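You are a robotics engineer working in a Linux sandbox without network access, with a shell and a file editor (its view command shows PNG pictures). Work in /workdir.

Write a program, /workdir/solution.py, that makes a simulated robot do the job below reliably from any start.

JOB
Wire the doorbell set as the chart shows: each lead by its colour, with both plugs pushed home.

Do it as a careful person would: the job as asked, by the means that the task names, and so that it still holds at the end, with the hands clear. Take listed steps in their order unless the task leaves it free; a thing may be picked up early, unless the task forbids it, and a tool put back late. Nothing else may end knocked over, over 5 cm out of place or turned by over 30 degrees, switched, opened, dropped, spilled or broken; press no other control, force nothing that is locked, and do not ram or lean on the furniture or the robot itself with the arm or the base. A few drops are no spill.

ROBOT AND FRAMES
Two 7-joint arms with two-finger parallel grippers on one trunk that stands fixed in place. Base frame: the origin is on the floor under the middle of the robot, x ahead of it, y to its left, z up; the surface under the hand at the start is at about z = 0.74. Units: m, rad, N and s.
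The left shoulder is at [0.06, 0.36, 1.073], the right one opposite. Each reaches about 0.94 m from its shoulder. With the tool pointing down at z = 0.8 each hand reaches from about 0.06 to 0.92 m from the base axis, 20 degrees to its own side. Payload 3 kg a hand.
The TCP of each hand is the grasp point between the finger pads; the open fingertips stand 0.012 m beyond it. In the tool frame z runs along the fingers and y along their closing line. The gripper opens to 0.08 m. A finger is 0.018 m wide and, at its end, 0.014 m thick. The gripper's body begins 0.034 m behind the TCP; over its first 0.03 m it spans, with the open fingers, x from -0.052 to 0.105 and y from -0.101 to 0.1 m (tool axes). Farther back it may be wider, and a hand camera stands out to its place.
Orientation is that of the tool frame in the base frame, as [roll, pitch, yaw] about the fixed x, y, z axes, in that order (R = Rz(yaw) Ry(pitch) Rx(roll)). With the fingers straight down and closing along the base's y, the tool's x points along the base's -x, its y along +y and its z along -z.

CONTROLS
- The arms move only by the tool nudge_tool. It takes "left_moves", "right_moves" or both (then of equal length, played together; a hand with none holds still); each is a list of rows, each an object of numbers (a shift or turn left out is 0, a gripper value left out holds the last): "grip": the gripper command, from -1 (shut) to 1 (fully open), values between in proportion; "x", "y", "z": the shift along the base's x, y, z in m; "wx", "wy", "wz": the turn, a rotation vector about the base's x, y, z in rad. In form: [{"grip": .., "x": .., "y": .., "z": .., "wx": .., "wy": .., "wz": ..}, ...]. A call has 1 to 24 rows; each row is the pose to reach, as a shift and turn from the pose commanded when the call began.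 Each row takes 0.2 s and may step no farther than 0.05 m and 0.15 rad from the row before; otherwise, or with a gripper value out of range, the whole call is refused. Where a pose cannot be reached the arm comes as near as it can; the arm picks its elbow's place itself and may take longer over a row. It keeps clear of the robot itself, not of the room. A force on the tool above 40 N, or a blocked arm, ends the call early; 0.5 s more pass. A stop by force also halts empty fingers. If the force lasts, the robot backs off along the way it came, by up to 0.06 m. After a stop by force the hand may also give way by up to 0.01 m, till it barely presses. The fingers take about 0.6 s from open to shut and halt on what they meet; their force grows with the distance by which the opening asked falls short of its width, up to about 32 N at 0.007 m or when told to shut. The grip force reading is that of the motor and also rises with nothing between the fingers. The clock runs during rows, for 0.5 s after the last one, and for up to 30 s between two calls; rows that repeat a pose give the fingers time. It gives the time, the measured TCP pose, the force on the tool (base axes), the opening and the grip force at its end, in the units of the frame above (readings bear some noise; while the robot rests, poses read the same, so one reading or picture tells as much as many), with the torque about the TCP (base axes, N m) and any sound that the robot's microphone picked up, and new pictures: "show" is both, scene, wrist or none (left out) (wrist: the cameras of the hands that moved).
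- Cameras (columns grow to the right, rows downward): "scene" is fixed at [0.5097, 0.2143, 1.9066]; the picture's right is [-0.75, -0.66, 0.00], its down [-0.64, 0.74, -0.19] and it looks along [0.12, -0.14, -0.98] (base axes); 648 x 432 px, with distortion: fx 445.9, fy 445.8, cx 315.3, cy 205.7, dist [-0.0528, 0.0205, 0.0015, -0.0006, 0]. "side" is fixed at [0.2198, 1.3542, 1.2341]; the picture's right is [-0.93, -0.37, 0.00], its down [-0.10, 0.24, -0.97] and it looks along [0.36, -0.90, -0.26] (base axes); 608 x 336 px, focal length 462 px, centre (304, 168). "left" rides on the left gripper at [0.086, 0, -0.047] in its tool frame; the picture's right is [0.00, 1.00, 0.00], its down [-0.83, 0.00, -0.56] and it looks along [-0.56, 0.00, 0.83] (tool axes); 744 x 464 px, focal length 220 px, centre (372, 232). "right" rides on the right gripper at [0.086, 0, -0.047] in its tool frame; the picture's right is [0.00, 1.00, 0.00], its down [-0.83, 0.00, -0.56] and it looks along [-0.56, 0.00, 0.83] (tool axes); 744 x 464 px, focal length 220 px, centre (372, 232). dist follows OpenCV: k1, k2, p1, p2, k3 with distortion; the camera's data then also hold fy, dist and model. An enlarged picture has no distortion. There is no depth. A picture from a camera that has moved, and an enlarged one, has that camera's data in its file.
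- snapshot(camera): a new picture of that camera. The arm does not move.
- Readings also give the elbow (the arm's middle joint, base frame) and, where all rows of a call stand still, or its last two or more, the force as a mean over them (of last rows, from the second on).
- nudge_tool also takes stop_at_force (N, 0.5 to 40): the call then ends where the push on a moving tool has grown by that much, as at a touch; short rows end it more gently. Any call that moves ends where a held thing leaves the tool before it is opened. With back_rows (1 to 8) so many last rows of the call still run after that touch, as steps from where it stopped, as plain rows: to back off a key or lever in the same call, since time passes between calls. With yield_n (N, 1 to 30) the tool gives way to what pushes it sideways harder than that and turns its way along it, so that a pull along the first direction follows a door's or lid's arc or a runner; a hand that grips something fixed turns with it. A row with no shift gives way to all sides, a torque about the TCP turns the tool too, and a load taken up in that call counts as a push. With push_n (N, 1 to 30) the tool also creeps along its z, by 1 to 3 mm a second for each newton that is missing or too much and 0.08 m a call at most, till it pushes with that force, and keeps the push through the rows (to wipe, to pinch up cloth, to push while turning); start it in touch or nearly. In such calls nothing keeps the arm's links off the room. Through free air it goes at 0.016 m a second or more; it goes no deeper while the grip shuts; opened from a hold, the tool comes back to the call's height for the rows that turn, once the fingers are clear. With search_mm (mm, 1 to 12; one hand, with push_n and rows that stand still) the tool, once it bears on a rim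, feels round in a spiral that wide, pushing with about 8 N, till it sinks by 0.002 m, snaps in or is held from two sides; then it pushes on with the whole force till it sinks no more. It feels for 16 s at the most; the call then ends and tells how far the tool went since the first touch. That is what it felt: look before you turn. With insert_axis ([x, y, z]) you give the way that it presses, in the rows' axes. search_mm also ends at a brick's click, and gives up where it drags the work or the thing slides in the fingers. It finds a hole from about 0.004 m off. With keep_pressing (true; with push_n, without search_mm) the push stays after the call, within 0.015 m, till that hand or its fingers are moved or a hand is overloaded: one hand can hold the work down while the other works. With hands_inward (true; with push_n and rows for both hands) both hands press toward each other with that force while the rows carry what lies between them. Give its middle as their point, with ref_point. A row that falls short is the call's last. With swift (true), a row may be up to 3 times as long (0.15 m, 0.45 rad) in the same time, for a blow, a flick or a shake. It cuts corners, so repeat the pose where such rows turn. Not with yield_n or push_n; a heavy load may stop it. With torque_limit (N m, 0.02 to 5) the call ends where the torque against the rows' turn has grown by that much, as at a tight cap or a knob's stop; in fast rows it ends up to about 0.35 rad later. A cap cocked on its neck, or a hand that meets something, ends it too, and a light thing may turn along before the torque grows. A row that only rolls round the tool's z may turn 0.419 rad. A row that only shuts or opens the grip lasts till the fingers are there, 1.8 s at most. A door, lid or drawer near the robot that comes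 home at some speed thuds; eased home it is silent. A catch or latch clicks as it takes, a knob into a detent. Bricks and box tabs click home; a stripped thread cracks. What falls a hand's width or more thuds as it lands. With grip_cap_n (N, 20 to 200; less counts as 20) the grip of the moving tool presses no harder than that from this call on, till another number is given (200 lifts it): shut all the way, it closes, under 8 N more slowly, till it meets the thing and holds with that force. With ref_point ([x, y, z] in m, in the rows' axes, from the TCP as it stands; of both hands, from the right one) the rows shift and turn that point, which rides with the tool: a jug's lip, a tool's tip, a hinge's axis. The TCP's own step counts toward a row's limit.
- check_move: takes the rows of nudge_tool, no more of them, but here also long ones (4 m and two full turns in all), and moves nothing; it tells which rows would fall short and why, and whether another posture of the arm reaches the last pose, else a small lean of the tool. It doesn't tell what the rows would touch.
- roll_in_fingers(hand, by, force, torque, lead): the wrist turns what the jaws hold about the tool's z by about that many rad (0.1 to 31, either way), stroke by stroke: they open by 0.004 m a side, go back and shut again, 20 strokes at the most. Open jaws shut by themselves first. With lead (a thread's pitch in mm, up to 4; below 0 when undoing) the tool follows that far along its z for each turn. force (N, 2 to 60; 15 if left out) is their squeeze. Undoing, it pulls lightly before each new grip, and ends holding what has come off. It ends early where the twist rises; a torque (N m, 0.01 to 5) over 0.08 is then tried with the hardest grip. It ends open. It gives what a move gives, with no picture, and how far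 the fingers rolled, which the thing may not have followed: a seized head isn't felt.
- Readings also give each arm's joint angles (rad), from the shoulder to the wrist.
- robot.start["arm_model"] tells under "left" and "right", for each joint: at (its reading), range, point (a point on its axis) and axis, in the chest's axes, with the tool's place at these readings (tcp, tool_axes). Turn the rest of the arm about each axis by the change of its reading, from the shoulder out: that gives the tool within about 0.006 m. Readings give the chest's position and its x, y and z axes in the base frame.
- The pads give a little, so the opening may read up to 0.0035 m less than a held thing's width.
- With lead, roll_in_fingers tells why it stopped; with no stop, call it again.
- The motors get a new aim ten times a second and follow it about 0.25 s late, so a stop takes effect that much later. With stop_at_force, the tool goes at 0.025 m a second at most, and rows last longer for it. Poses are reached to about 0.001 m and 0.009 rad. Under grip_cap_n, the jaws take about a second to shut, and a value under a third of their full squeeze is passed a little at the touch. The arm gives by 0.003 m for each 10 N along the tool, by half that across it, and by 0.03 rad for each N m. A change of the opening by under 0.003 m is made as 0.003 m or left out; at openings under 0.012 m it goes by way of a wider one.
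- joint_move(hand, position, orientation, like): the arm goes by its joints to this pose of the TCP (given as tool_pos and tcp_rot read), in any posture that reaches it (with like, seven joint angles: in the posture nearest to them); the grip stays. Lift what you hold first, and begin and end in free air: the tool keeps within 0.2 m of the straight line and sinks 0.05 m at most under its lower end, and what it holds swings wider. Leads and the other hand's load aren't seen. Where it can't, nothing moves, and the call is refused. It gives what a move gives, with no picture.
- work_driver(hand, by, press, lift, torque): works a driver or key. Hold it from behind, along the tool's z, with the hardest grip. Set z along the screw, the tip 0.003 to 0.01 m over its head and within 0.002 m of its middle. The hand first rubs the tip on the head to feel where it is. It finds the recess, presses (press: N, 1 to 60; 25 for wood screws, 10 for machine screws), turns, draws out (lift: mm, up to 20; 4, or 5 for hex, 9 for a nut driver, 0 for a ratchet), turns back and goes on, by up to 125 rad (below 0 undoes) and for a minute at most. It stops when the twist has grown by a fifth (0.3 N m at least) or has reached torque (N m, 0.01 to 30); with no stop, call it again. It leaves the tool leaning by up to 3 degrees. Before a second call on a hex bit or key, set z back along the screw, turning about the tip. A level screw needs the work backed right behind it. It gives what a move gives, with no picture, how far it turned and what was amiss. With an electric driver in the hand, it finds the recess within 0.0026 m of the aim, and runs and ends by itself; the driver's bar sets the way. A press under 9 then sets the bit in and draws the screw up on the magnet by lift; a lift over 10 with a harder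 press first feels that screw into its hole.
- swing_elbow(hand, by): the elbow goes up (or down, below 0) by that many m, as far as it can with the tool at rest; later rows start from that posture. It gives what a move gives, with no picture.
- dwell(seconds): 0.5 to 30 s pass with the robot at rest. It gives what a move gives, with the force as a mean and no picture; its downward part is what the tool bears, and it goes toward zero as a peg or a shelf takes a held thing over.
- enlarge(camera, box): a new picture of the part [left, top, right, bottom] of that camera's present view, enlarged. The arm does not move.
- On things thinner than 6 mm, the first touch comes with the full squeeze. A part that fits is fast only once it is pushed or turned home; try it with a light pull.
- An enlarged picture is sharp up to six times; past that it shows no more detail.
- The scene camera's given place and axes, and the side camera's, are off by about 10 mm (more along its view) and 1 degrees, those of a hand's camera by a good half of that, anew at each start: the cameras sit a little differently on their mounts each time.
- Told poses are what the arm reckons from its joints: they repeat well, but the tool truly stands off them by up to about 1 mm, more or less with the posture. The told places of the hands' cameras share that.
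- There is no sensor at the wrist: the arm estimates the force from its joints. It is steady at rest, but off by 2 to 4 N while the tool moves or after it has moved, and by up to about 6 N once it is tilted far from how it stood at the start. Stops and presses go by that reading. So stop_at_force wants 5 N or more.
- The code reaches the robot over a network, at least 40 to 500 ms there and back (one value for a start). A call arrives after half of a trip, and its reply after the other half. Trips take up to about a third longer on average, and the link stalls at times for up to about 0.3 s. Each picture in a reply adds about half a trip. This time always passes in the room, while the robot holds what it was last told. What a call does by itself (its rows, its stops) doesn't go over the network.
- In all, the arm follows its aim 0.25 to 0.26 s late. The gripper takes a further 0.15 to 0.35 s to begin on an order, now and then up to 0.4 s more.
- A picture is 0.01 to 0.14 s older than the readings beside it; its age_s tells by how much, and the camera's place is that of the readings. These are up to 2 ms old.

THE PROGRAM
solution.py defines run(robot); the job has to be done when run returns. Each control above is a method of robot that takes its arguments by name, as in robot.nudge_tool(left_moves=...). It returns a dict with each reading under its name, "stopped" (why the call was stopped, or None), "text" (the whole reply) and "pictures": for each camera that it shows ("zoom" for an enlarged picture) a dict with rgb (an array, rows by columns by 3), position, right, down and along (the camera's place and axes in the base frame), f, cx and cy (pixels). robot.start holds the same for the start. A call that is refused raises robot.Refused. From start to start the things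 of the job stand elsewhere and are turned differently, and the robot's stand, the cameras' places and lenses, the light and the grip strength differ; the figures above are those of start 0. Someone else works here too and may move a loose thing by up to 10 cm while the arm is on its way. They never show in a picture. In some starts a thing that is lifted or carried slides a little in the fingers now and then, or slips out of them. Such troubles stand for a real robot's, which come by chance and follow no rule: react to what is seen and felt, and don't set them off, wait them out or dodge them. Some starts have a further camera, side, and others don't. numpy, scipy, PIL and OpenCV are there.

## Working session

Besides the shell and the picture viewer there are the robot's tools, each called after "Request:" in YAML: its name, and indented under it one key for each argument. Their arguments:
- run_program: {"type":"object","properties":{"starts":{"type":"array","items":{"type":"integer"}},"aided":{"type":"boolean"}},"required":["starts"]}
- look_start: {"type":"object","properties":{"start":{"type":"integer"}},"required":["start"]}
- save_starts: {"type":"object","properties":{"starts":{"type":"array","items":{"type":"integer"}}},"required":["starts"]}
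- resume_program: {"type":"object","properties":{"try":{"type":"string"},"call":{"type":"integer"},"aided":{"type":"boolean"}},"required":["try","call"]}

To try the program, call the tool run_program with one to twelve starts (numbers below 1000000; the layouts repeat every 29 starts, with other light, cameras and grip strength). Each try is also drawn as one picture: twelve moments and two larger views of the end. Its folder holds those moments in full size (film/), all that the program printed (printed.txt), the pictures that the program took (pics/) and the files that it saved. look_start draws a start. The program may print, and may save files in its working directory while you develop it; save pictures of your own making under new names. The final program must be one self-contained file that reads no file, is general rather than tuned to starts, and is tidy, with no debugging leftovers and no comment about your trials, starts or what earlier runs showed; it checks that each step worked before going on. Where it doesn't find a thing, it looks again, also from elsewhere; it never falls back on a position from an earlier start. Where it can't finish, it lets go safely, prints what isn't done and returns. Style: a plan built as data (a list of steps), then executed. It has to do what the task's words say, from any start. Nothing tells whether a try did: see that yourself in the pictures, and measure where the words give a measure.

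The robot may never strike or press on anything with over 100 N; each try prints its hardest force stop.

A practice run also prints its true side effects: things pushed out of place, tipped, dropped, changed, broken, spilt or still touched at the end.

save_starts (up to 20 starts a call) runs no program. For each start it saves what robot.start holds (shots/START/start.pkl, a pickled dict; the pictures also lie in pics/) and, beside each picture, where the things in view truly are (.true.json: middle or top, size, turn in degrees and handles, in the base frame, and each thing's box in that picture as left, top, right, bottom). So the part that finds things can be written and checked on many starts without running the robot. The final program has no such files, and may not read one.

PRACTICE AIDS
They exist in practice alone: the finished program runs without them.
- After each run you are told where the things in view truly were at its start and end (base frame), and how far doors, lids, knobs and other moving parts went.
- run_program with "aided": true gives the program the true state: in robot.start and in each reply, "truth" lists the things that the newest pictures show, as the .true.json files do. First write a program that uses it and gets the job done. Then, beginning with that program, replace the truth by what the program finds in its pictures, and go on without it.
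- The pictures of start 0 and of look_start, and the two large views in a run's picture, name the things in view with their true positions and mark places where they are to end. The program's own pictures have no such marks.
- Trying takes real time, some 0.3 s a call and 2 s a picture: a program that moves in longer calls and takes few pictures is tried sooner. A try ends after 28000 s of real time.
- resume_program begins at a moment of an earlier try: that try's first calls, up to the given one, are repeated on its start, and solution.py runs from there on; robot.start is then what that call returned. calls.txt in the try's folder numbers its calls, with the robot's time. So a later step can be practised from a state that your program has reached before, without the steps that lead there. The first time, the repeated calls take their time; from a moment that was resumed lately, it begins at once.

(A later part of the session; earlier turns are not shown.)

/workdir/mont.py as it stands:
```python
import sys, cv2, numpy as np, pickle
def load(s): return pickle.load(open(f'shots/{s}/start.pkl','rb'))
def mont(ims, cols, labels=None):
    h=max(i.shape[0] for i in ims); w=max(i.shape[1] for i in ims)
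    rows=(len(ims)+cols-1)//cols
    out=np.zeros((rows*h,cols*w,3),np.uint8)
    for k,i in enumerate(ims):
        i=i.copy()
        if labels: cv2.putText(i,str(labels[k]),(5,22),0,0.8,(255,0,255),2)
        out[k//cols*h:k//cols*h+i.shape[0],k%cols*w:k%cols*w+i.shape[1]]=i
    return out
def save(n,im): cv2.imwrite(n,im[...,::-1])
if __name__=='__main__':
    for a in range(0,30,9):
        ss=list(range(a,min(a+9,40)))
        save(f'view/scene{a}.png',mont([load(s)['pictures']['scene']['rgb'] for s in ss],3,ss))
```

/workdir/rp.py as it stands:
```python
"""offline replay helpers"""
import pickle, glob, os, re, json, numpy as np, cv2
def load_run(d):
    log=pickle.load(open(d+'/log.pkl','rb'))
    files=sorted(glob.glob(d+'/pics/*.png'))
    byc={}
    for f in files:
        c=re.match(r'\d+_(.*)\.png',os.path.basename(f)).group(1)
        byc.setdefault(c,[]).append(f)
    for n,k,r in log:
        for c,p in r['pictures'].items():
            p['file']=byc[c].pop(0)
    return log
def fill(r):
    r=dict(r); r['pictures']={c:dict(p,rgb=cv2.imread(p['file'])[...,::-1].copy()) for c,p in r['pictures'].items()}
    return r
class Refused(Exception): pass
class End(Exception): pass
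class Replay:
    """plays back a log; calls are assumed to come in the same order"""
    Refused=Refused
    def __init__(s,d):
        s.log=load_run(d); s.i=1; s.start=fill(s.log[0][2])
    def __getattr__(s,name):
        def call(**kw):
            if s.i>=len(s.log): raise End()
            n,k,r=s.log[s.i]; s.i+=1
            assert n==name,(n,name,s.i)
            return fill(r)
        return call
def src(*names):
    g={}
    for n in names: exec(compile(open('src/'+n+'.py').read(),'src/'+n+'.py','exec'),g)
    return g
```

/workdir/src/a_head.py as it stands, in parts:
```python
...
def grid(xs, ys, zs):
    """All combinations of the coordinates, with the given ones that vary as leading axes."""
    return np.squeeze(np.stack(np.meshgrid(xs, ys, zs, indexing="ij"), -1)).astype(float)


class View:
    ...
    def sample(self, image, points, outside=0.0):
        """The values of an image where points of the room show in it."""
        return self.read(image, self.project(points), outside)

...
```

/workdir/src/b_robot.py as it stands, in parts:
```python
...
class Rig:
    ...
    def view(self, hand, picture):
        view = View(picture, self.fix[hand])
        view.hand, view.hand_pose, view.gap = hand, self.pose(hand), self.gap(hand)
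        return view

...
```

Request:
run_program:
  starts: [0,3,4,8,16,20,23,11]
  aided: true

```text
start 0: the program ran to its end; ended at 49 s after 29 calls; force stops 0; side effects: none; picture: runs/008_start0/film.png
truly, at the start (base frame, m): green lead middle [0.745, -0.171, 0.767]; green plug middle [0.675, -0.05, 0.747], turned 40.0 degrees; green plug middle [0.717, -0.022, 0.747], turned 39.0 degrees; white lead middle [0.639, 0.138, 0.743]; white plug middle [0.568, -0.006, 0.747], turned 154.0 degrees; white plug middle [0.603, 0.003, 0.747], turned 137.0 degrees; blue lead middle [0.775, 0.352, 0.744]; blue plug middle [0.92, 0.557, 0.748], turned -37.0 degrees; blue plug middle [0.748, 0.102, 0.747], turned -173.0 degrees; red lead middle [0.587, -0.32, 0.743]; red plug middle [0.626, -0.172, 0.747], turned 149.0 degrees; red plug middle [0.672, -0.192, 0.747], turned 141.0 degrees
truly, at the end (base frame, m): green lead middle [0.745, -0.171, 0.767]; green plug middle [0.675, -0.05, 0.747], turned 40.0 degrees; green plug middle [0.717, -0.022, 0.747], turned 39.0 degrees; white lead middle [0.639, 0.138, 0.743]; white plug middle [0.568, -0.006, 0.747], turned 154.0 degrees; white plug middle [0.603, 0.003, 0.747], turned 137.0 degrees; blue lead middle [0.775, 0.352, 0.744]; blue plug middle [0.92, 0.557, 0.748], turned -37.0 degrees; blue plug middle [0.748, 0.102, 0.747], turned -173.0 degrees; red lead middle [0.587, -0.32, 0.743]; red plug middle [0.626, -0.172, 0.747], turned 149.0 degrees; red plug middle [0.672, -0.192, 0.747], turned 141.0 degrees; wiring chart middle [1.05, -0.058, 0.873], turned -99.0 degrees
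[[ 0.7762  0.777   0.7785  0.7782  0.7783  0.7784  0.7793  0.7792]
 [-0.3885 -0.2497 -0.1146 -0.0579 -0.0021  0.054   0.1896  0.3292]
 [ 0.771   0.7706  0.7696  0.7698  0.77    0.7699  0.7694  0.7695]]
{'left': array([ 0.0007, -0.0021,  0.003 ,  0.0025, -0.0006, -0.005 ]), 'right': array([ 0.0013, -0.0007, -0.0049, -0.0118, -0.0081,  0.0013])}

start 3: the program ran to its end; ended at 48 s after 29 calls; force stops 0; side effects: none; picture: runs/008_start3/film.png
truly, at the start (base frame, m): green lead middle [0.401, -0.48, 0.739]; green plug middle [0.469, -0.343, 0.748], turned -35.0 degrees; green plug middle [0.509, -0.372, 0.748], turned -35.0 degrees; white lead middle [0.45, -0.004, 0.743]; white plug middle [0.511, -0.145, 0.747], turned -154.0 degrees; white plug middle [0.553, -0.118, 0.747], turned -154.0 degrees; blue lead middle [0.619, 0.185, 0.743]; blue plug middle [0.583, 0.035, 0.747], turned 167.0 degrees; blue plug middle [0.633, 0.032, 0.747], turned 12.0 degrees; red lead middle [0.607, -0.372, 0.743]; red plug middle [0.566, -0.224, 0.747], turned 179.0 degrees; red plug middle [0.616, -0.219, 0.747], turned 171.0 degrees
truly, at the end (base frame, m): green lead middle [0.401, -0.48, 0.739]; green plug middle [0.469, -0.343, 0.748], turned -35.0 degrees; green plug middle [0.509, -0.372, 0.748], turned -35.0 degrees; white lead middle [0.45, -0.004, 0.743]; white plug middle [0.511, -0.145, 0.747], turned -154.0 degrees; white plug middle [0.553, -0.118, 0.747], turned -154.0 degrees; blue lead middle [0.619, 0.185, 0.743]; blue plug middle [0.583, 0.035, 0.747], turned 167.0 degrees; blue plug middle [0.633, 0.032, 0.747], turned 12.0 degrees; red lead middle [0.607, -0.372, 0.743]; red plug middle [0.566, -0.224, 0.747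], turned 179.0 degrees; red plug middle [0.616, -0.219, 0.747], turned 171.0 degrees
[[ 0.6759  0.6769  0.6778  0.6782  0.6783  0.6787  0.6794  0.6801]
 [-0.4902 -0.3508 -0.2149 -0.1588 -0.1029 -0.0467  0.0901  0.2311]
 [ 0.7713  0.771   0.7706  0.7704  0.7704  0.7703  0.7702  0.7699]]
{'left': array([ 0.0019, -0.0007,  0.006 , -0.008 , -0.0055, -0.0061]), 'right': array([ 0.0023,  0.0001, -0.0023,  0.0108, -0.0051, -0.0184])}

start 4: the program ran to its end; ended at 56 s after 29 calls; force stops 0; side effects: none; picture: runs/008_start4/film.png
truly, at the start (base frame, m): green lead middle [0.531, -0.464, 0.744]; green plug middle [0.507, -0.311, 0.747], turned 51.0 degrees; green plug middle [0.573, -0.315, 0.747], turned 8.0 degrees; white lead middle [0.475, 0.129, 0.743]; white plug middle [0.441, -0.021, 0.747], turned 170.0 degrees; white plug middle [0.491, -0.024, 0.747], turned 16.0 degrees; blue lead middle [0.634, 0.033, 0.743]; blue plug middle [0.584, -0.105, 0.747], turned 152.0 degrees; blue plug middle [0.63, -0.124, 0.747], turned -14.0 degrees; red lead middle [0.569, -0.349, 0.743]; red plug middle [0.505, -0.215, 0.747], turned 16.0 degrees; red plug middle [0.552, -0.193, 0.747], turned -171.0 degrees; wiring chart middle [0.914, -0.009, 0.873], turned -90.0 degrees
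truly, at the end (base frame, m): green lead middle [0.531, -0.464, 0.744]; green plug middle [0.507, -0.311, 0.747], turned 51.0 degrees; green plug middle [0.573, -0.315, 0.747], turned 8.0 degrees; white lead middle [0.475, 0.129, 0.743]; white plug middle [0.441, -0.021, 0.747], turned 170.0 degrees; white plug middle [0.491, -0.024, 0.747], turned 16.0 degrees; blue lead middle [0.634, 0.033, 0.743]; blue plug middle [0.584, -0.105, 0.747], turned 152.0 degrees; blue plug middle [0.63, -0.124, 0.747], turned -14.0 degrees; red lead middle [0.569, -0.349, 0.743]; red plug middle [0.505, -0.215, 0.747], turned 16.0 degrees; red plug middle [0.552, -0.193, 0.747], turned -171.0 degrees
[[ 0.6764  0.6769  0.6783  0.6784  0.6785  0.6786  0.6789  0.6791]
 [-0.4896 -0.3501 -0.214  -0.158  -0.1023 -0.0463  0.0895  0.2294]
 [ 0.7706  0.7703  0.7696  0.7696  0.7696  0.7696  0.7696  0.7697]]
{'left': array([ 0.0052,  0.0024, -0.0052,  0.0029,  0.    ,  0.0047]), 'right': array([ 0.0058, -0.0013, -0.0107,  0.0029, -0.0102, -0.0115])}

start 8: the program ran to its end; ended at 54 s after 29 calls; force stops 0; side effects: none; picture: runs/008_start8/film.png
truly, at the start (base frame, m): green lead middle [0.561, -0.235, 0.743]; green plug middle [0.557, -0.116, 0.747], turned -153.0 degrees; green plug middle [0.599, -0.088, 0.747], turned 40.0 degrees; white lead middle [0.503, 0.115, 0.744]; white plug middle [0.458, -0.034, 0.747], turned -2.0 degrees; white plug middle [0.508, -0.037, 0.747], turned 2.0 degrees; blue lead middle [0.549, 0.165, 0.744]; blue plug middle [0.555, 0.012, 0.747], turned -177.0 degrees; blue plug middle [0.604, 0.021, 0.747], turned 26.0 degrees; red lead middle [0.601, -0.391, 0.743]; red plug middle [0.584, -0.238, 0.747], turned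 171.0 degrees; red plug middle [0.634, -0.241, 0.747], turned 163.0 degrees
truly, at the end (base frame, m): green lead middle [0.561, -0.235, 0.743]; green plug middle [0.557, -0.116, 0.747], turned -153.0 degrees; green plug middle [0.599, -0.088, 0.747], turned 40.0 degrees; white lead middle [0.503, 0.115, 0.744]; white plug middle [0.458, -0.034, 0.747], turned -2.0 degrees; white plug middle [0.508, -0.037, 0.747], turned 2.0 degrees; blue lead middle [0.549, 0.165, 0.744]; blue plug middle [0.555, 0.012, 0.747], turned -177.0 degrees; blue plug middle [0.604, 0.021, 0.747], turned 26.0 degrees; red lead middle [0.601, -0.391, 0.743]; red plug middle [0.584, -0.238, 0.747], turned 171.0 degrees; red plug middle [0.634, -0.241, 0.747], turned 163.0 degrees; wiring chart middle [0.969, -0.121, 0.873], turned -92.0 degrees
[[ 0.6782  0.6789  0.6789  0.6789  0.6788  0.6786  0.6784  0.6782]
 [-0.4396 -0.3    -0.164  -0.108  -0.0523  0.0038  0.1394  0.2787]
 [ 0.7723  0.7714  0.771   0.7708  0.7707  0.7706  0.7702  0.7698]]
{'left': array([-0.0016, -0.0058,  0.0038,  0.011 , -0.0042, -0.0082]), 'right': array([-0.0033,  0.0047,  0.004 , -0.0011,  0.0033, -0.0066])}

start 16: the program ran to its end; ended at 61 s after 29 calls; force stops 0; side effects: none; picture: runs/008_start16/film.png
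truly, at the start (base frame, m): green lead middle [0.591, -0.057, 0.744]; green plug middle [0.604, 0.068, 0.747], turned -171.0 degrees; green plug middle [0.652, 0.081, 0.747], turned 22.0 degrees; white lead middle [0.581, 0.312, 0.743]; white plug middle [0.521, 0.171, 0.747], turned 159.0 degrees; white plug middle [0.57, 0.159, 0.747], turned 6.0 degrees; blue lead middle [0.68, 0.359, 0.743]; blue plug middle [0.659, 0.206, 0.747], turned 172.0 degrees; blue plug middle [0.709, 0.208, 0.747], turned 18.0 degrees; red lead middle [0.609, -0.187, 0.743]; red plug middle [0.628, -0.035, 0.747], turned 157.0 degrees; red plug middle [0.676, -0.049, 0.747], turned 150.0 degrees
truly, at the end (base frame, m): green lead middle [0.591, -0.057, 0.744]; green plug middle [0.604, 0.068, 0.747], turned -171.0 degrees; green plug middle [0.652, 0.081, 0.747], turned 22.0 degrees; white lead middle [0.581, 0.312, 0.743]; white plug middle [0.521, 0.171, 0.747], turned 159.0 degrees; white plug middle [0.57, 0.159, 0.747], turned 6.0 degrees; blue lead middle [0.68, 0.359, 0.743]; blue plug middle [0.659, 0.206, 0.747], turned 172.0 degrees; blue plug middle [0.709, 0.208, 0.747], turned 18.0 degrees; red lead middle [0.609, -0.187, 0.743]; red plug middle [0.628, -0.035, 0.747], turned 157.0 degrees; red plug middle [0.676, -0.049, 0.747], turned 150.0 degrees; wiring chart middle [1.039, 0.036, 0.873], turned -97.0 degrees
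[[ 0.7782  0.7783  0.7783  0.7783  0.7783  0.7782  0.7781  0.7784]
 [-0.2894 -0.1491 -0.0131  0.0429  0.0988  0.1547  0.2903  0.4301]
 [ 0.7693  0.7694  0.7696  0.7698  0.7697  0.7698  0.7699  0.77  ]]
{'left': array([-0.0005,  0.001 , -0.0168, -0.01  ,  0.014 ,  0.0031]), 'right': array([-0.001 , -0.0031,  0.0058, -0.0026, -0.0056,  0.0018])}

start 20: the program ran to its end; ended at 47 s after 29 calls; force stops 0; side effects: none; picture: runs/008_start20/film.png
truly, at the start (base frame, m): green lead middle [0.61, -0.155, 0.743]; green plug middle [0.54, -0.017, 0.747], turned -169.0 degrees; green plug middle [0.589, -0.004, 0.747], turned 44.0 degrees; white lead middle [0.766, 0.124, 0.768]; white plug middle [0.65, 0.035, 0.747], turned 137.0 degrees; white plug middle [0.69, 0.005, 0.747], turned 136.0 degrees; blue lead middle [0.598, 0.288, 0.743]; blue plug middle [0.672, 0.153, 0.747], turned -152.0 degrees; blue plug middle [0.711, 0.184, 0.747], turned 54.0 degrees; red lead middle [0.693, -0.307, 0.743]; red plug middle [0.679, -0.152, 0.747], turned 178.0 degrees; red plug middle [0.723, -0.162, 0.747], turned 10.0 degrees
truly, at the end (base frame, m): green lead middle [0.61, -0.155, 0.743]; green plug middle [0.54, -0.017, 0.747], turned -169.0 degrees; green plug middle [0.589, -0.004, 0.747], turned 44.0 degrees; white lead middle [0.766, 0.124, 0.768]; white plug middle [0.65, 0.035, 0.747], turned 137.0 degrees; white plug middle [0.69, 0.005, 0.747], turned 136.0 degrees; blue lead middle [0.598, 0.288, 0.743]; blue plug middle [0.672, 0.153, 0.747], turned -152.0 degrees; blue plug middle [0.711, 0.184, 0.747], turned 54.0 degrees; red lead middle [0.693, -0.307, 0.743]; red plug middle [0.679, -0.152, 0.747], turned 178.0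 degrees; red plug middle [0.723, -0.162, 0.747], turned 10.0 degrees
[[ 0.7776  0.7776  0.7778  0.7778  0.7778  0.7775  0.7782  0.7781]
 [-0.34   -0.2    -0.0638 -0.0077  0.0485  0.1048  0.2408  0.381 ]
 [ 0.7686  0.7689  0.7694  0.7696  0.7698  0.7702  0.7702  0.7707]]
{'left': array([ 0.0034,  0.0002, -0.0085,  0.0052, -0.0016, -0.0027]), 'right': array([-0.0002,  0.0023, -0.0112,  0.0025,  0.0091, -0.0013])}

start 23: the program ran to its end; ended at 61 s after 29 calls; force stops 0; side effects: none; picture: runs/008_start23/film.png
truly, at the start (base frame, m): green lead middle [0.632, -0.26, 0.743]; green plug middle [0.604, -0.129, 0.747], turned -156.0 degrees; green plug middle [0.647, -0.104, 0.747], turned 37.0 degrees; white lead middle [0.435, -0.009, 0.719]; white plug middle [0.461, -0.158, 0.747], turned -157.0 degrees; white plug middle [0.509, -0.132, 0.747], turned -150.0 degrees; blue lead middle [0.7, 0.176, 0.743]; blue plug middle [0.659, 0.039, 0.747], turned 148.0 degrees; blue plug middle [0.705, 0.018, 0.747], turned -10.0 degrees; red lead middle [0.691, -0.411, 0.743]; red plug middle [0.656, -0.262, 0.747], turned 178.0 degrees; red plug middle [0.705, -0.257, 0.747], turned 174.0 degrees
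truly, at the end (base frame, m): green lead middle [0.632, -0.26, 0.743]; green plug middle [0.604, -0.129, 0.747], turned -156.0 degrees; green plug middle [0.647, -0.104, 0.747], turned 37.0 degrees; white lead middle [0.435, -0.009, 0.719]; white plug middle [0.461, -0.158, 0.747], turned -157.0 degrees; white plug middle [0.509, -0.132, 0.747], turned -150.0 degrees; blue lead middle [0.7, 0.176, 0.743]; blue plug middle [0.659, 0.039, 0.747], turned 148.0 degrees; blue plug middle [0.705, 0.018, 0.747], turned -10.0 degrees; red lead middle [0.691, -0.411, 0.743]; red plug middle [0.656, -0.262, 0.747], turned 178.0 degrees; red plug middle [0.705, -0.257, 0.747], turned 174.0 degrees; wiring chart middle [1.005, -0.19, 0.873], turned -97.0 degrees
[[ 0.725   0.7265  0.7271  0.7272  0.7274  0.7274  0.728   0.7285]
 [-0.4894 -0.3504 -0.2147 -0.1587 -0.1028 -0.0467  0.0889  0.2288]
 [ 0.771   0.7703  0.77    0.77    0.77    0.7699  0.7694  0.7692]]
{'left': array([-0.0063,  0.0001,  0.001 , -0.0067, -0.0023,  0.0009]), 'right': array([-0.0046, -0.0059, -0.004 ,  0.0031, -0.0098, -0.0008])}

start 11: the program ran to its end; ended at 49 s after 29 calls; force stops 0; side effects: none; picture: runs/008_start11/film.png
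truly, at the start (base frame, m): green lead middle [0.598, -0.303, 0.743]; green plug middle [0.612, -0.15, 0.747], turned 159.0 degrees; green plug middle [0.66, -0.162, 0.747], turned -4.0 degrees; white lead middle [0.638, 0.159, 0.743]; white plug middle [0.538, 0.043, 0.747], turned 142.0 degrees; white plug middle [0.58, 0.017, 0.747], turned 120.0 degrees; blue lead middle [0.717, 0.137, 0.744]; blue plug middle [0.64, 0.008, 0.747], turned 148.0 degrees; blue plug middle [0.686, -0.014, 0.747], turned -18.0 degrees; red lead middle [0.629, -0.451, 0.743]; red plug middle [0.674, -0.304, 0.747], turned 147.0 degrees; red plug middle [0.718, -0.326, 0.747], turned 140.0 degrees
truly, at the end (base frame, m): green lead middle [0.598, -0.303, 0.743]; green plug middle [0.612, -0.15, 0.747], turned 159.0 degrees; green plug middle [0.66, -0.162, 0.747], turned -4.0 degrees; white lead middle [0.638, 0.159, 0.743]; white plug middle [0.538, 0.043, 0.747], turned 142.0 degrees; white plug middle [0.58, 0.017, 0.747], turned 120.0 degrees; blue lead middle [0.717, 0.137, 0.744]; blue plug middle [0.64, 0.008, 0.747], turned 148.0 degrees; blue plug middle [0.686, -0.014, 0.747], turned -18.0 degrees; red lead middle [0.629, -0.451, 0.743]; red plug middle [0.674, -0.304, 0.747], turned 147.0 degrees; red plug middle [0.718, -0.326, 0.747], turned 140.0 degrees; wiring chart middle [1.044, -0.182, 0.873], turned -80.0 degrees
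[[ 0.776   0.7772  0.7777  0.7777  0.7776  0.7776  0.7782  0.7783]
 [-0.4888 -0.3497 -0.2138 -0.158  -0.1023 -0.0464  0.089   0.2288]
 [ 0.7717  0.771   0.7708  0.7708  0.7709  0.7708  0.7705  0.7704]]
{'left': array([ 0.0024, -0.0035,  0.0017,  0.0118,  0.0009, -0.0077]), 'right': array([-0.0008,  0.004 ,  0.0107, -0.0056,  0.0036, -0.0003])}
```

```bash
cd /workdir && ls runs/008_start0/pics/*.png | xargs -n1 basename | tr '\n' ' ' && cat > ld.py <<'EOF'
from rp import *
def views_of(d,G):
    r=Replay(d); rig=G['Rig'](r)
    S,rig.fix=pickle.load(open(d+'/cal.pkl','rb'))
    out=[]; hand=None
    for i,(n,k,rep) in enumerate(r.log[1:],1):
        if n!='enlarge': rig.reply=rep
        if not rep['pictures']: continue
        f=fill(rep)
        for c,p in f['pictures'].items():
            if c in('left','right','zoom'):
                v=rig.view(k['camera'] if c=='zoom' else c,p); v.kind=c; v.call=i; v.file=p['file']; out.append(v)
    truth={}
    for n,k,rep in r.log:
        for t in rep.get('truth',[]) or []:
            if 'plug' in t['name']:
                L=truth.setdefault(t['name'].split()[0],[])
                if all(np.linalg.norm(np.array(t['centre'])-c)>0.005 for c in L): L.append(np.array(t['centre']))
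    return rig,S,out,truth
EOF
python3 - <<'EOF'
import sys; sys.path.insert(0,'/workdir')
from ld import *
from mont import *
G=src('a_head','b_robot','c_sockets')
ims=[]
for s in (0,3,20,23):
    rig,S,V,T=views_of(f'runs/008_start{s}',G)
    k=[i for i,v in enumerate(V) if v.kind=='zoom'][0]
    ims+=[V[k+1].rgb.astype('u1')[::-1,::-1],V[k+2].rgb.astype('u1')[::-1,::-1]]
save('view/a.png',mont(ims,2))
EOF
```

```text
000_left.png 000_right.png 000_scene.png 000_side.png 001_left.png 001_right.png 002_left.png 002_right.png 004_left.png 004_right.png 005_left.png 005_right.png 006_left.png 006_right.png 008_left.png 008_right.png 009_left.png 009_right.png 011_zoom.png 012_left.png 012_right.png 016_zoom.png 019_zoom.png 021_zoom.png 023_zoom.png 029_zoom.png 031_zoom.png 033_zoom.png 036_zoom.png 
```

View /workdir/view/a.png

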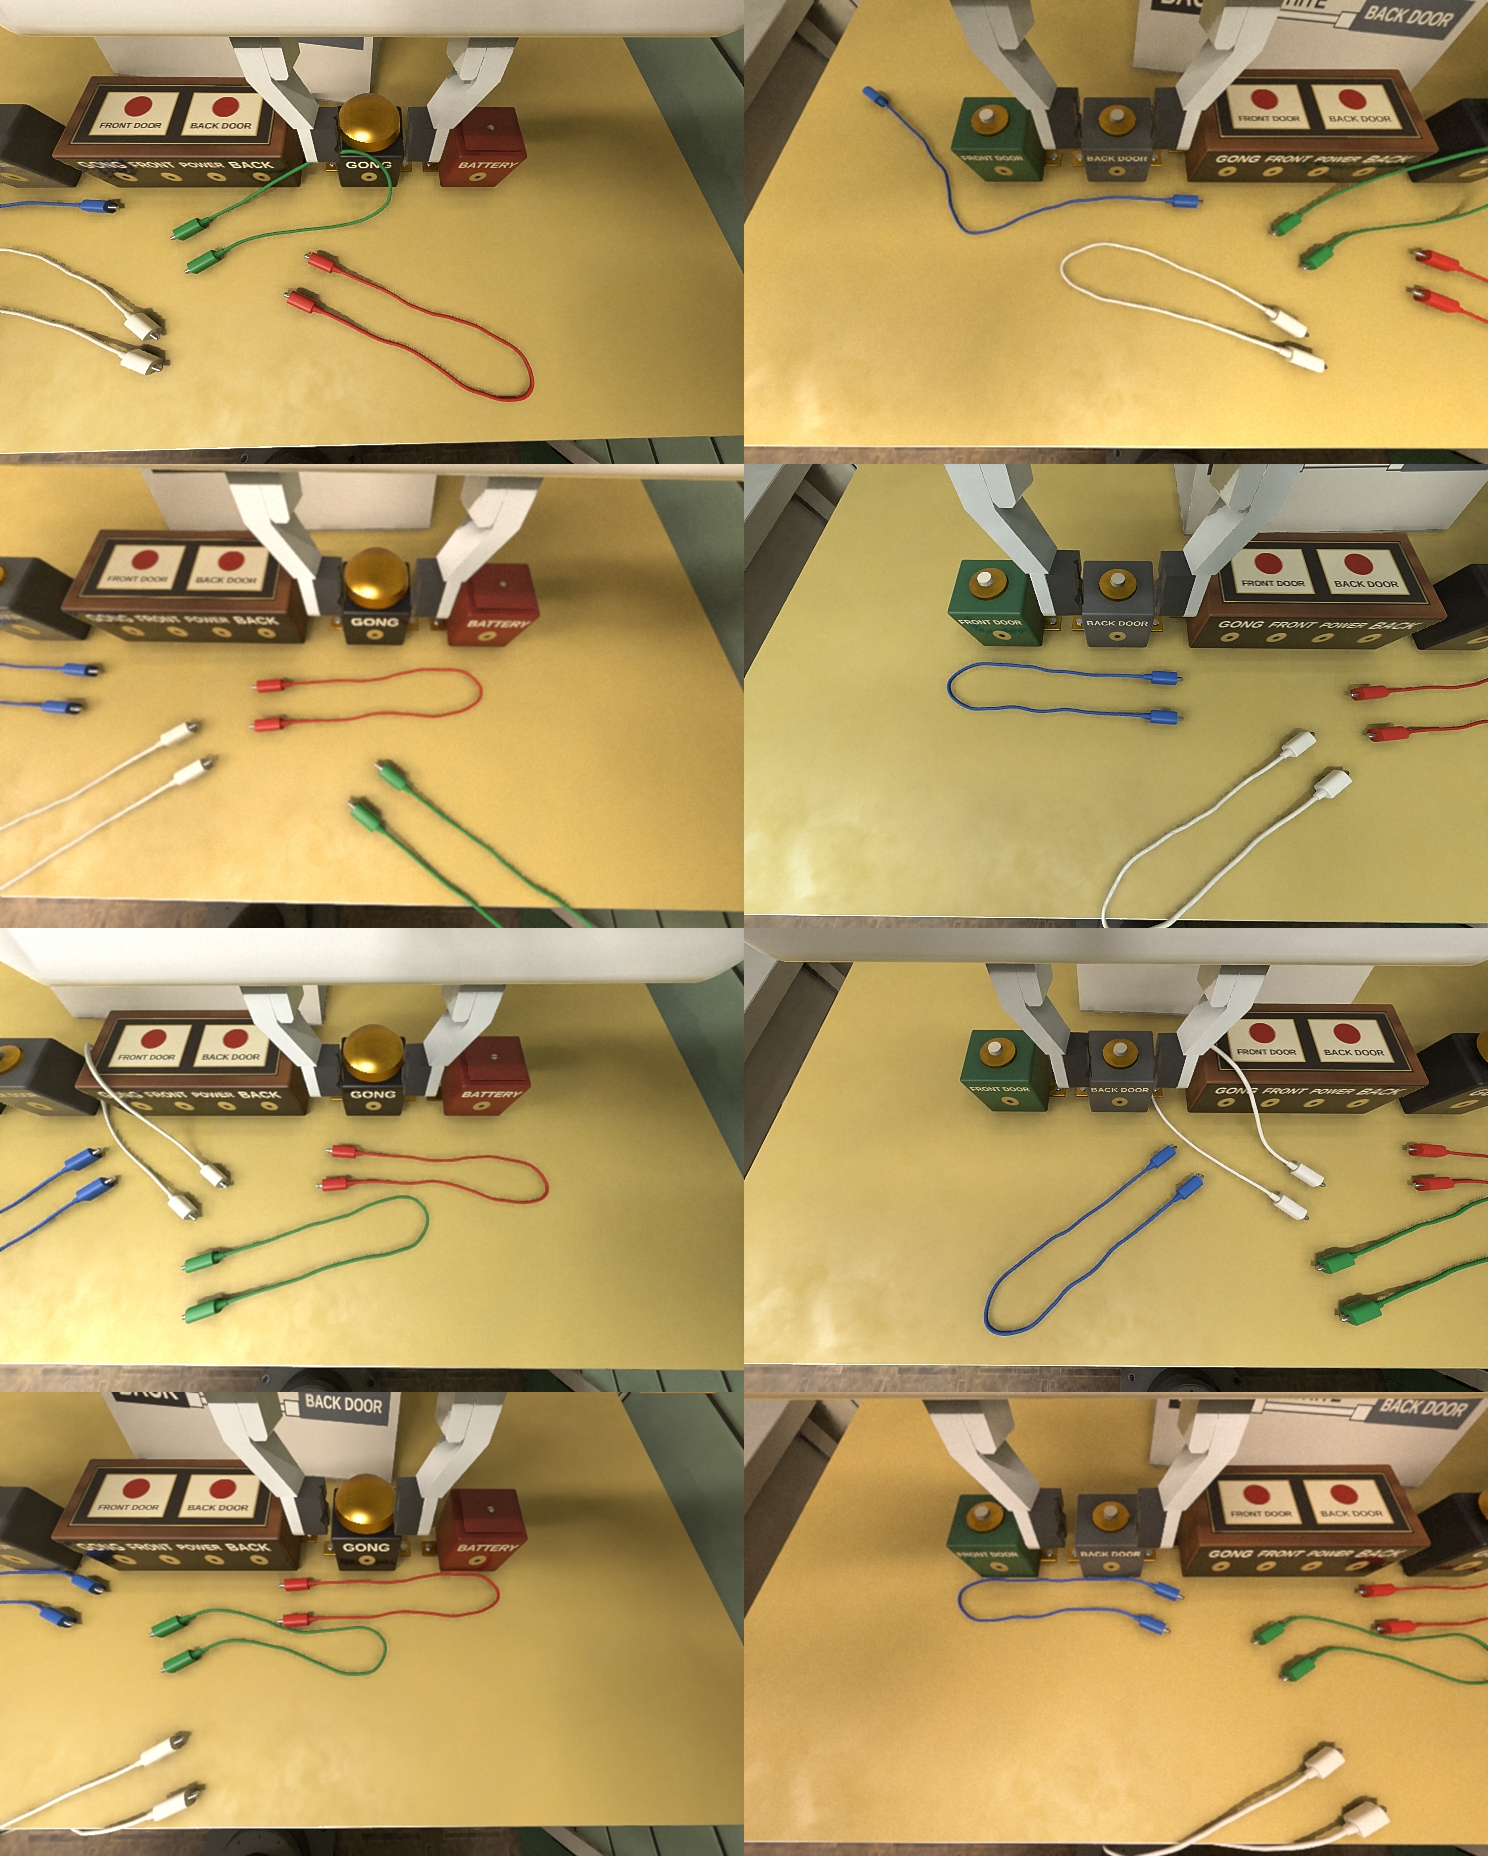

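```bash
cd /workdir && python3 - <<'EOF'
import sys; sys.path.insert(0,'/workdir')
from ld import *
from mont import *
G=src('a_head','b_robot','c_sockets')
ims=[]
for s in (3,23,8):
    rig,S,V,T=views_of(f'runs/008_start{s}',G)
    Z=[v for v in V if v.kind=='zoom'][1:]
    ims+=[cv2.resize(z.rgb.astype('u1')[::-1,::-1],None,fx=0.5,fy=0.5,interpolation=cv2.INTER_AREA) for z in Z]
save('view/a.png',mont(ims,4))
EOF
```

```text
(no output)
```

View /workdir/view/a.png

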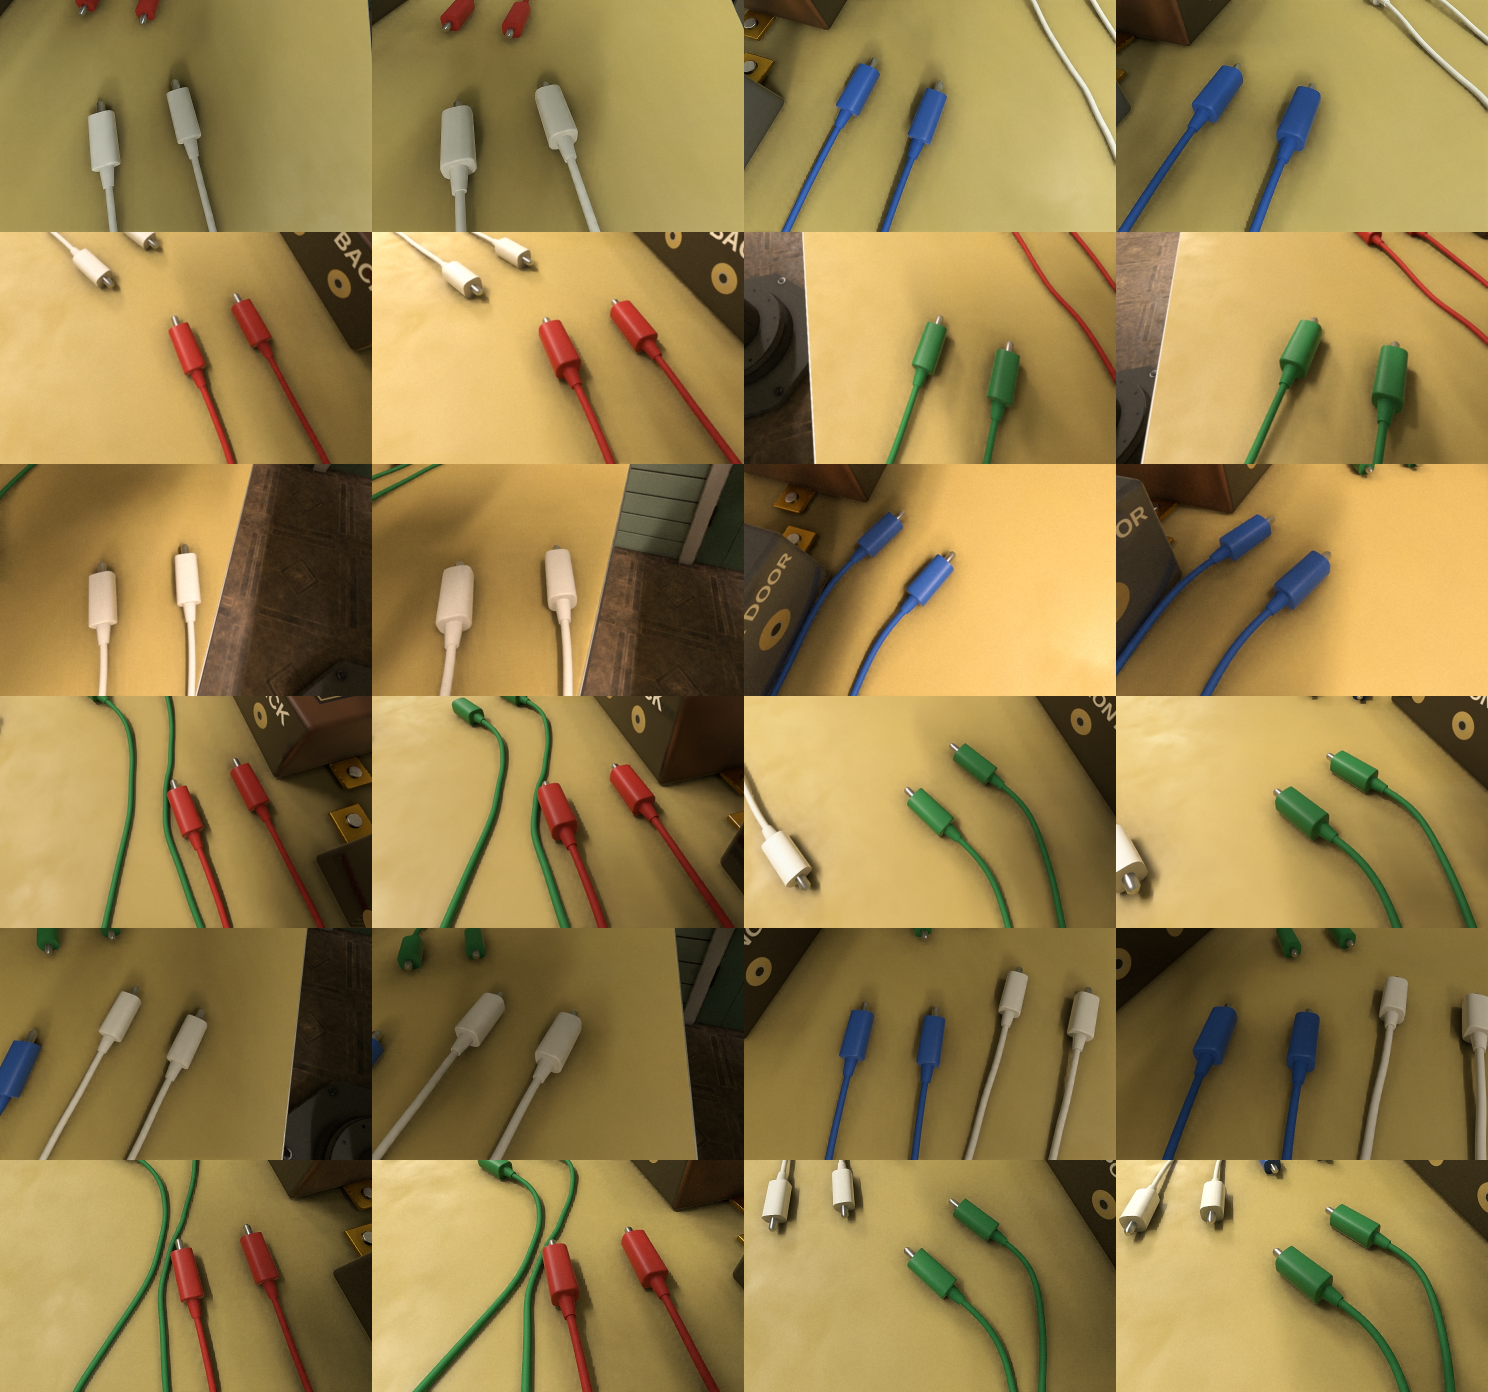

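```bash
cd /workdir && cat > t9.py <<'EOF'
from ld import *
import glob
import matplotlib; matplotlib.use('Agg'); import matplotlib.pyplot as plt
G=src('a_head','b_robot','c_sockets'); globals().update(G)
fig,ax=plt.subplots(1,2,figsize=(16,8))
for d in sorted(glob.glob('runs/008_*'))+['runs/007_start15']:
    rig,S,V,T=views_of(d,G); X=S[:,0].mean();Y=S[:,1].mean()
    k=[i for i,v in enumerate(V) if v.kind=='zoom'][0]
    for v in V[k+1:]:
        L=np.log(cv2.GaussianBlur(v.rgb,(0,0),0.7)+3)
        P=grid(np.arange(X-0.27,X-0.02,0.006),np.arange(Y-0.55,Y+0.55,0.006),0.74).reshape(-1,3)
        t=v.sample(L,P,-1); t=t[t.min(1)>1.2]
        f=lambda a:np.stack([a[...,0]-a[...,1],a[...,2]-a[...,1],a[...,1]],-1)
        t=f(t); m=np.median(t,0); t=t-m
        t=t[np.random.choice(len(t),150)]
        ax[0].plot(t[:,0],t[:,1],'.',c='y',ms=1); ax[1].plot(t[:,2],t[:,1],'.',c='y',ms=1)
        for c,ps in T.items():
            for p in ps:
                q=v.sample(L,p+np.random.uniform(-0.004,0.004,(12,3)),-1); q=q[q.min(1)>1.0]
                q=f(q)-m
                cc={'white':'k'}.get(c,c)
                ax[0].plot(q[:,0],q[:,1],'.',c=cc,ms=2); ax[1].plot(q[:,2],q[:,1],'.',c=cc,ms=2)
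ax[0].grid();ax[1].grid();plt.tight_layout();plt.savefig('view/a.png',dpi=85)
EOF
python3 t9.py
```

```text
Traceback (most recent call last):
  File "/workdir/t9.py", line 3, in <module>
    import matplotlib; matplotlib.use('Agg'); import matplotlib.pyplot as plt
    ^^^^^^^^^^^^^^^^^
ModuleNotFoundError: No module named 'matplotlib'
```

View /workdir/view/a.png

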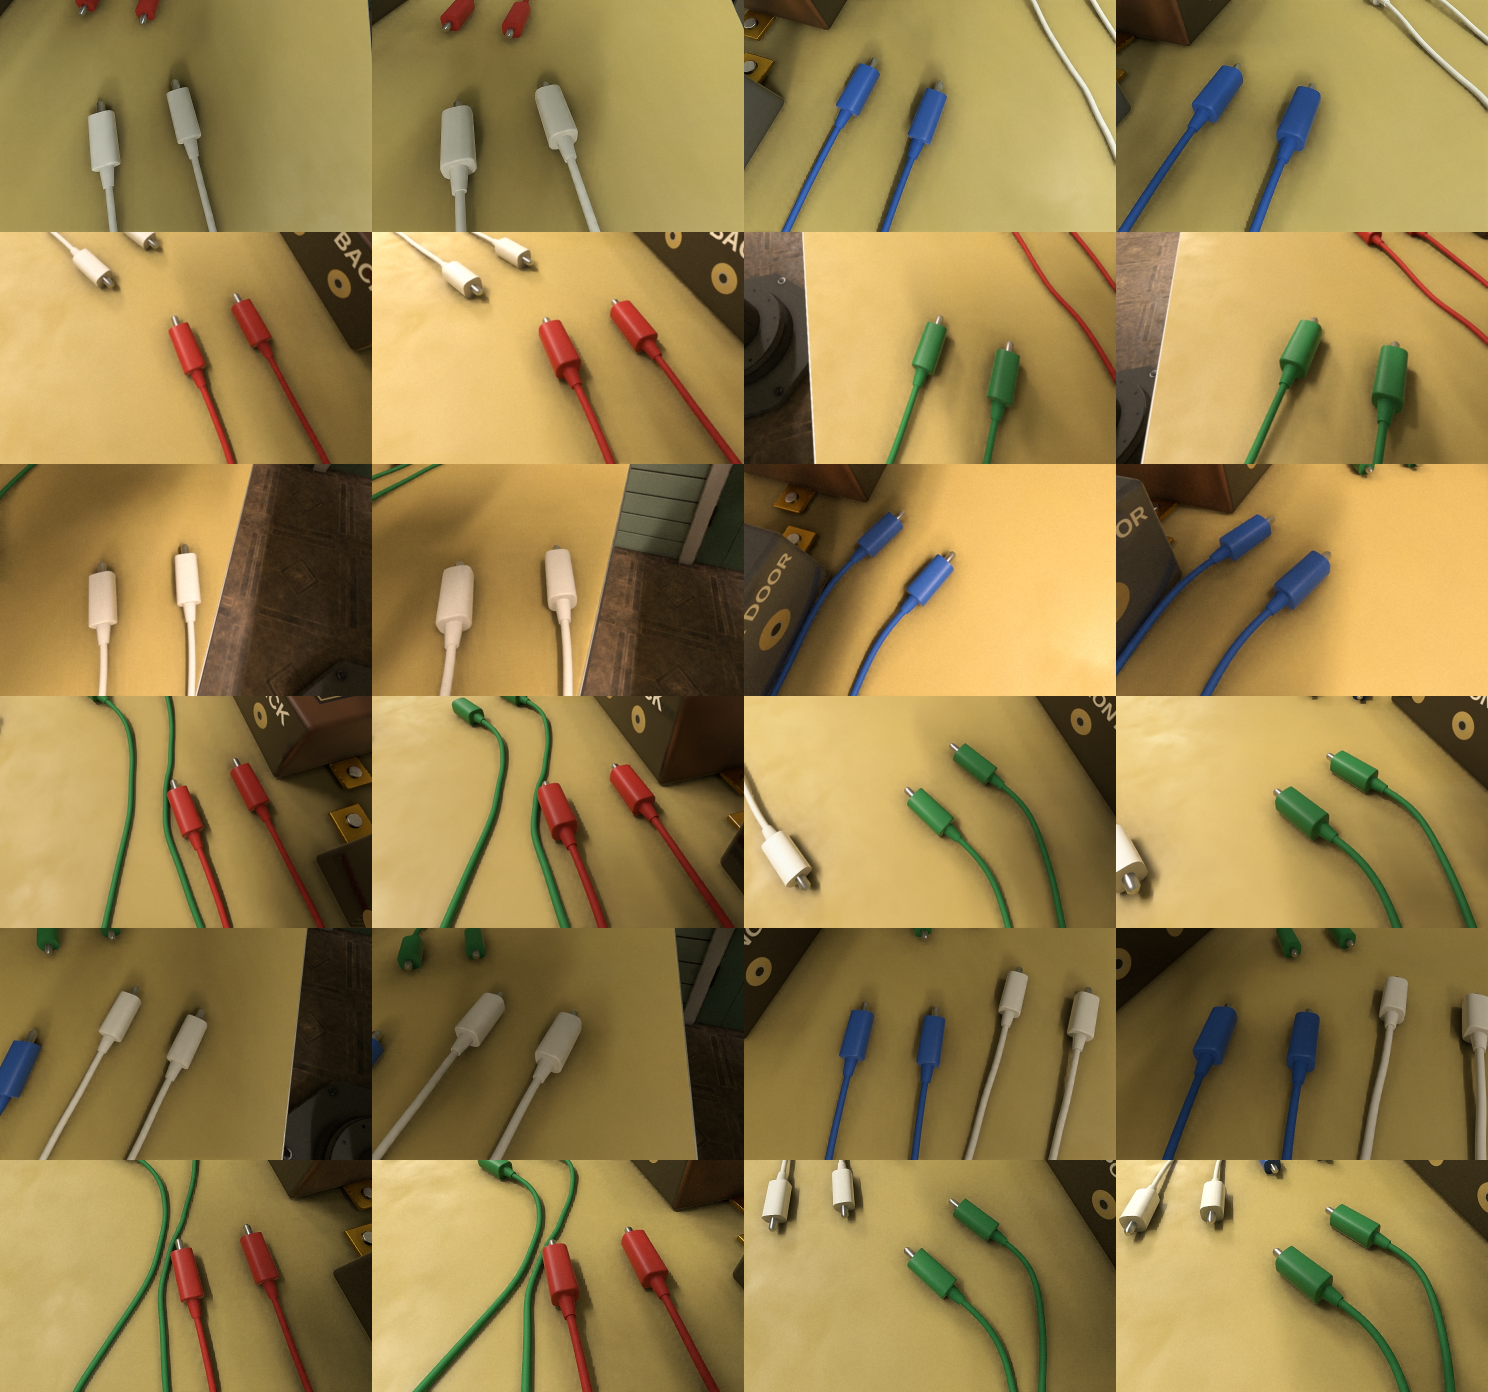

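```bash
cd /workdir && cat > t9.py <<'EOF'
from ld import *
import glob
G=src('a_head','b_robot','c_sockets'); globals().update(G)
im=np.full((600,1200,3),255,np.uint8)
def plot(k,x,y,c):
    for a,b in zip(x,y): cv2.circle(im,(int(600*k+300+a*150),int(450-b*200)),1,c,-1)
for k in (0,1):
    for a in np.arange(-1.5,2,0.5): cv2.line(im,(int(600*k+300+a*150),0),(int(600*k+300+a*150),600),(0,0,0) if a==0 else (220,220,220))
    for a in np.arange(-0.5,2.5,0.5): cv2.line(im,(0,int(450-a*200)),(1200,int(450-a*200)),(0,0,0) if a==0 else (220,220,220))
for d in sorted(glob.glob('runs/008_*'))+['runs/007_start15']:
    rig,S,V,T=views_of(d,G); X=S[:,0].mean();Y=S[:,1].mean()
    k=[i for i,v in enumerate(V) if v.kind=='zoom'][0]
    for v in V[k+1:]:
        L=np.log(cv2.GaussianBlur(v.rgb,(0,0),0.7)+3)
        P=grid(np.arange(X-0.27,X-0.02,0.006),np.arange(Y-0.55,Y+0.55,0.006),0.74).reshape(-1,3)
        t=v.sample(L,P,-1); t=t[t.min(1)>1.2]
        f=lambda a:np.stack([a[...,0]-a[...,1],a[...,2]-a[...,1],a[...,1]],-1)
        t=f(t); m=np.median(t,0); t=t-m
        t=t[np.random.choice(len(t),100)]
        plot(0,t[:,0],t[:,1],(0,200,230)); plot(1,t[:,2],t[:,1],(0,200,230))
        for c,ps in T.items():
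            for p in ps:
                q=v.sample(L,p+np.random.uniform(-0.004,0.004,(8,3)),-1); q=q[q.min(1)>1.0]
                q=f(q)-m
                cc={'white':(0,0,0),'red':(0,0,255),'green':(0,160,0),'blue':(255,0,0)}[c]
                plot(0,q[:,0],q[:,1],cc); plot(1,q[:,2],q[:,1],cc)
cv2.imwrite('view/b.png',im)
EOF
python3 t9.py
```

```text
(no output)
```

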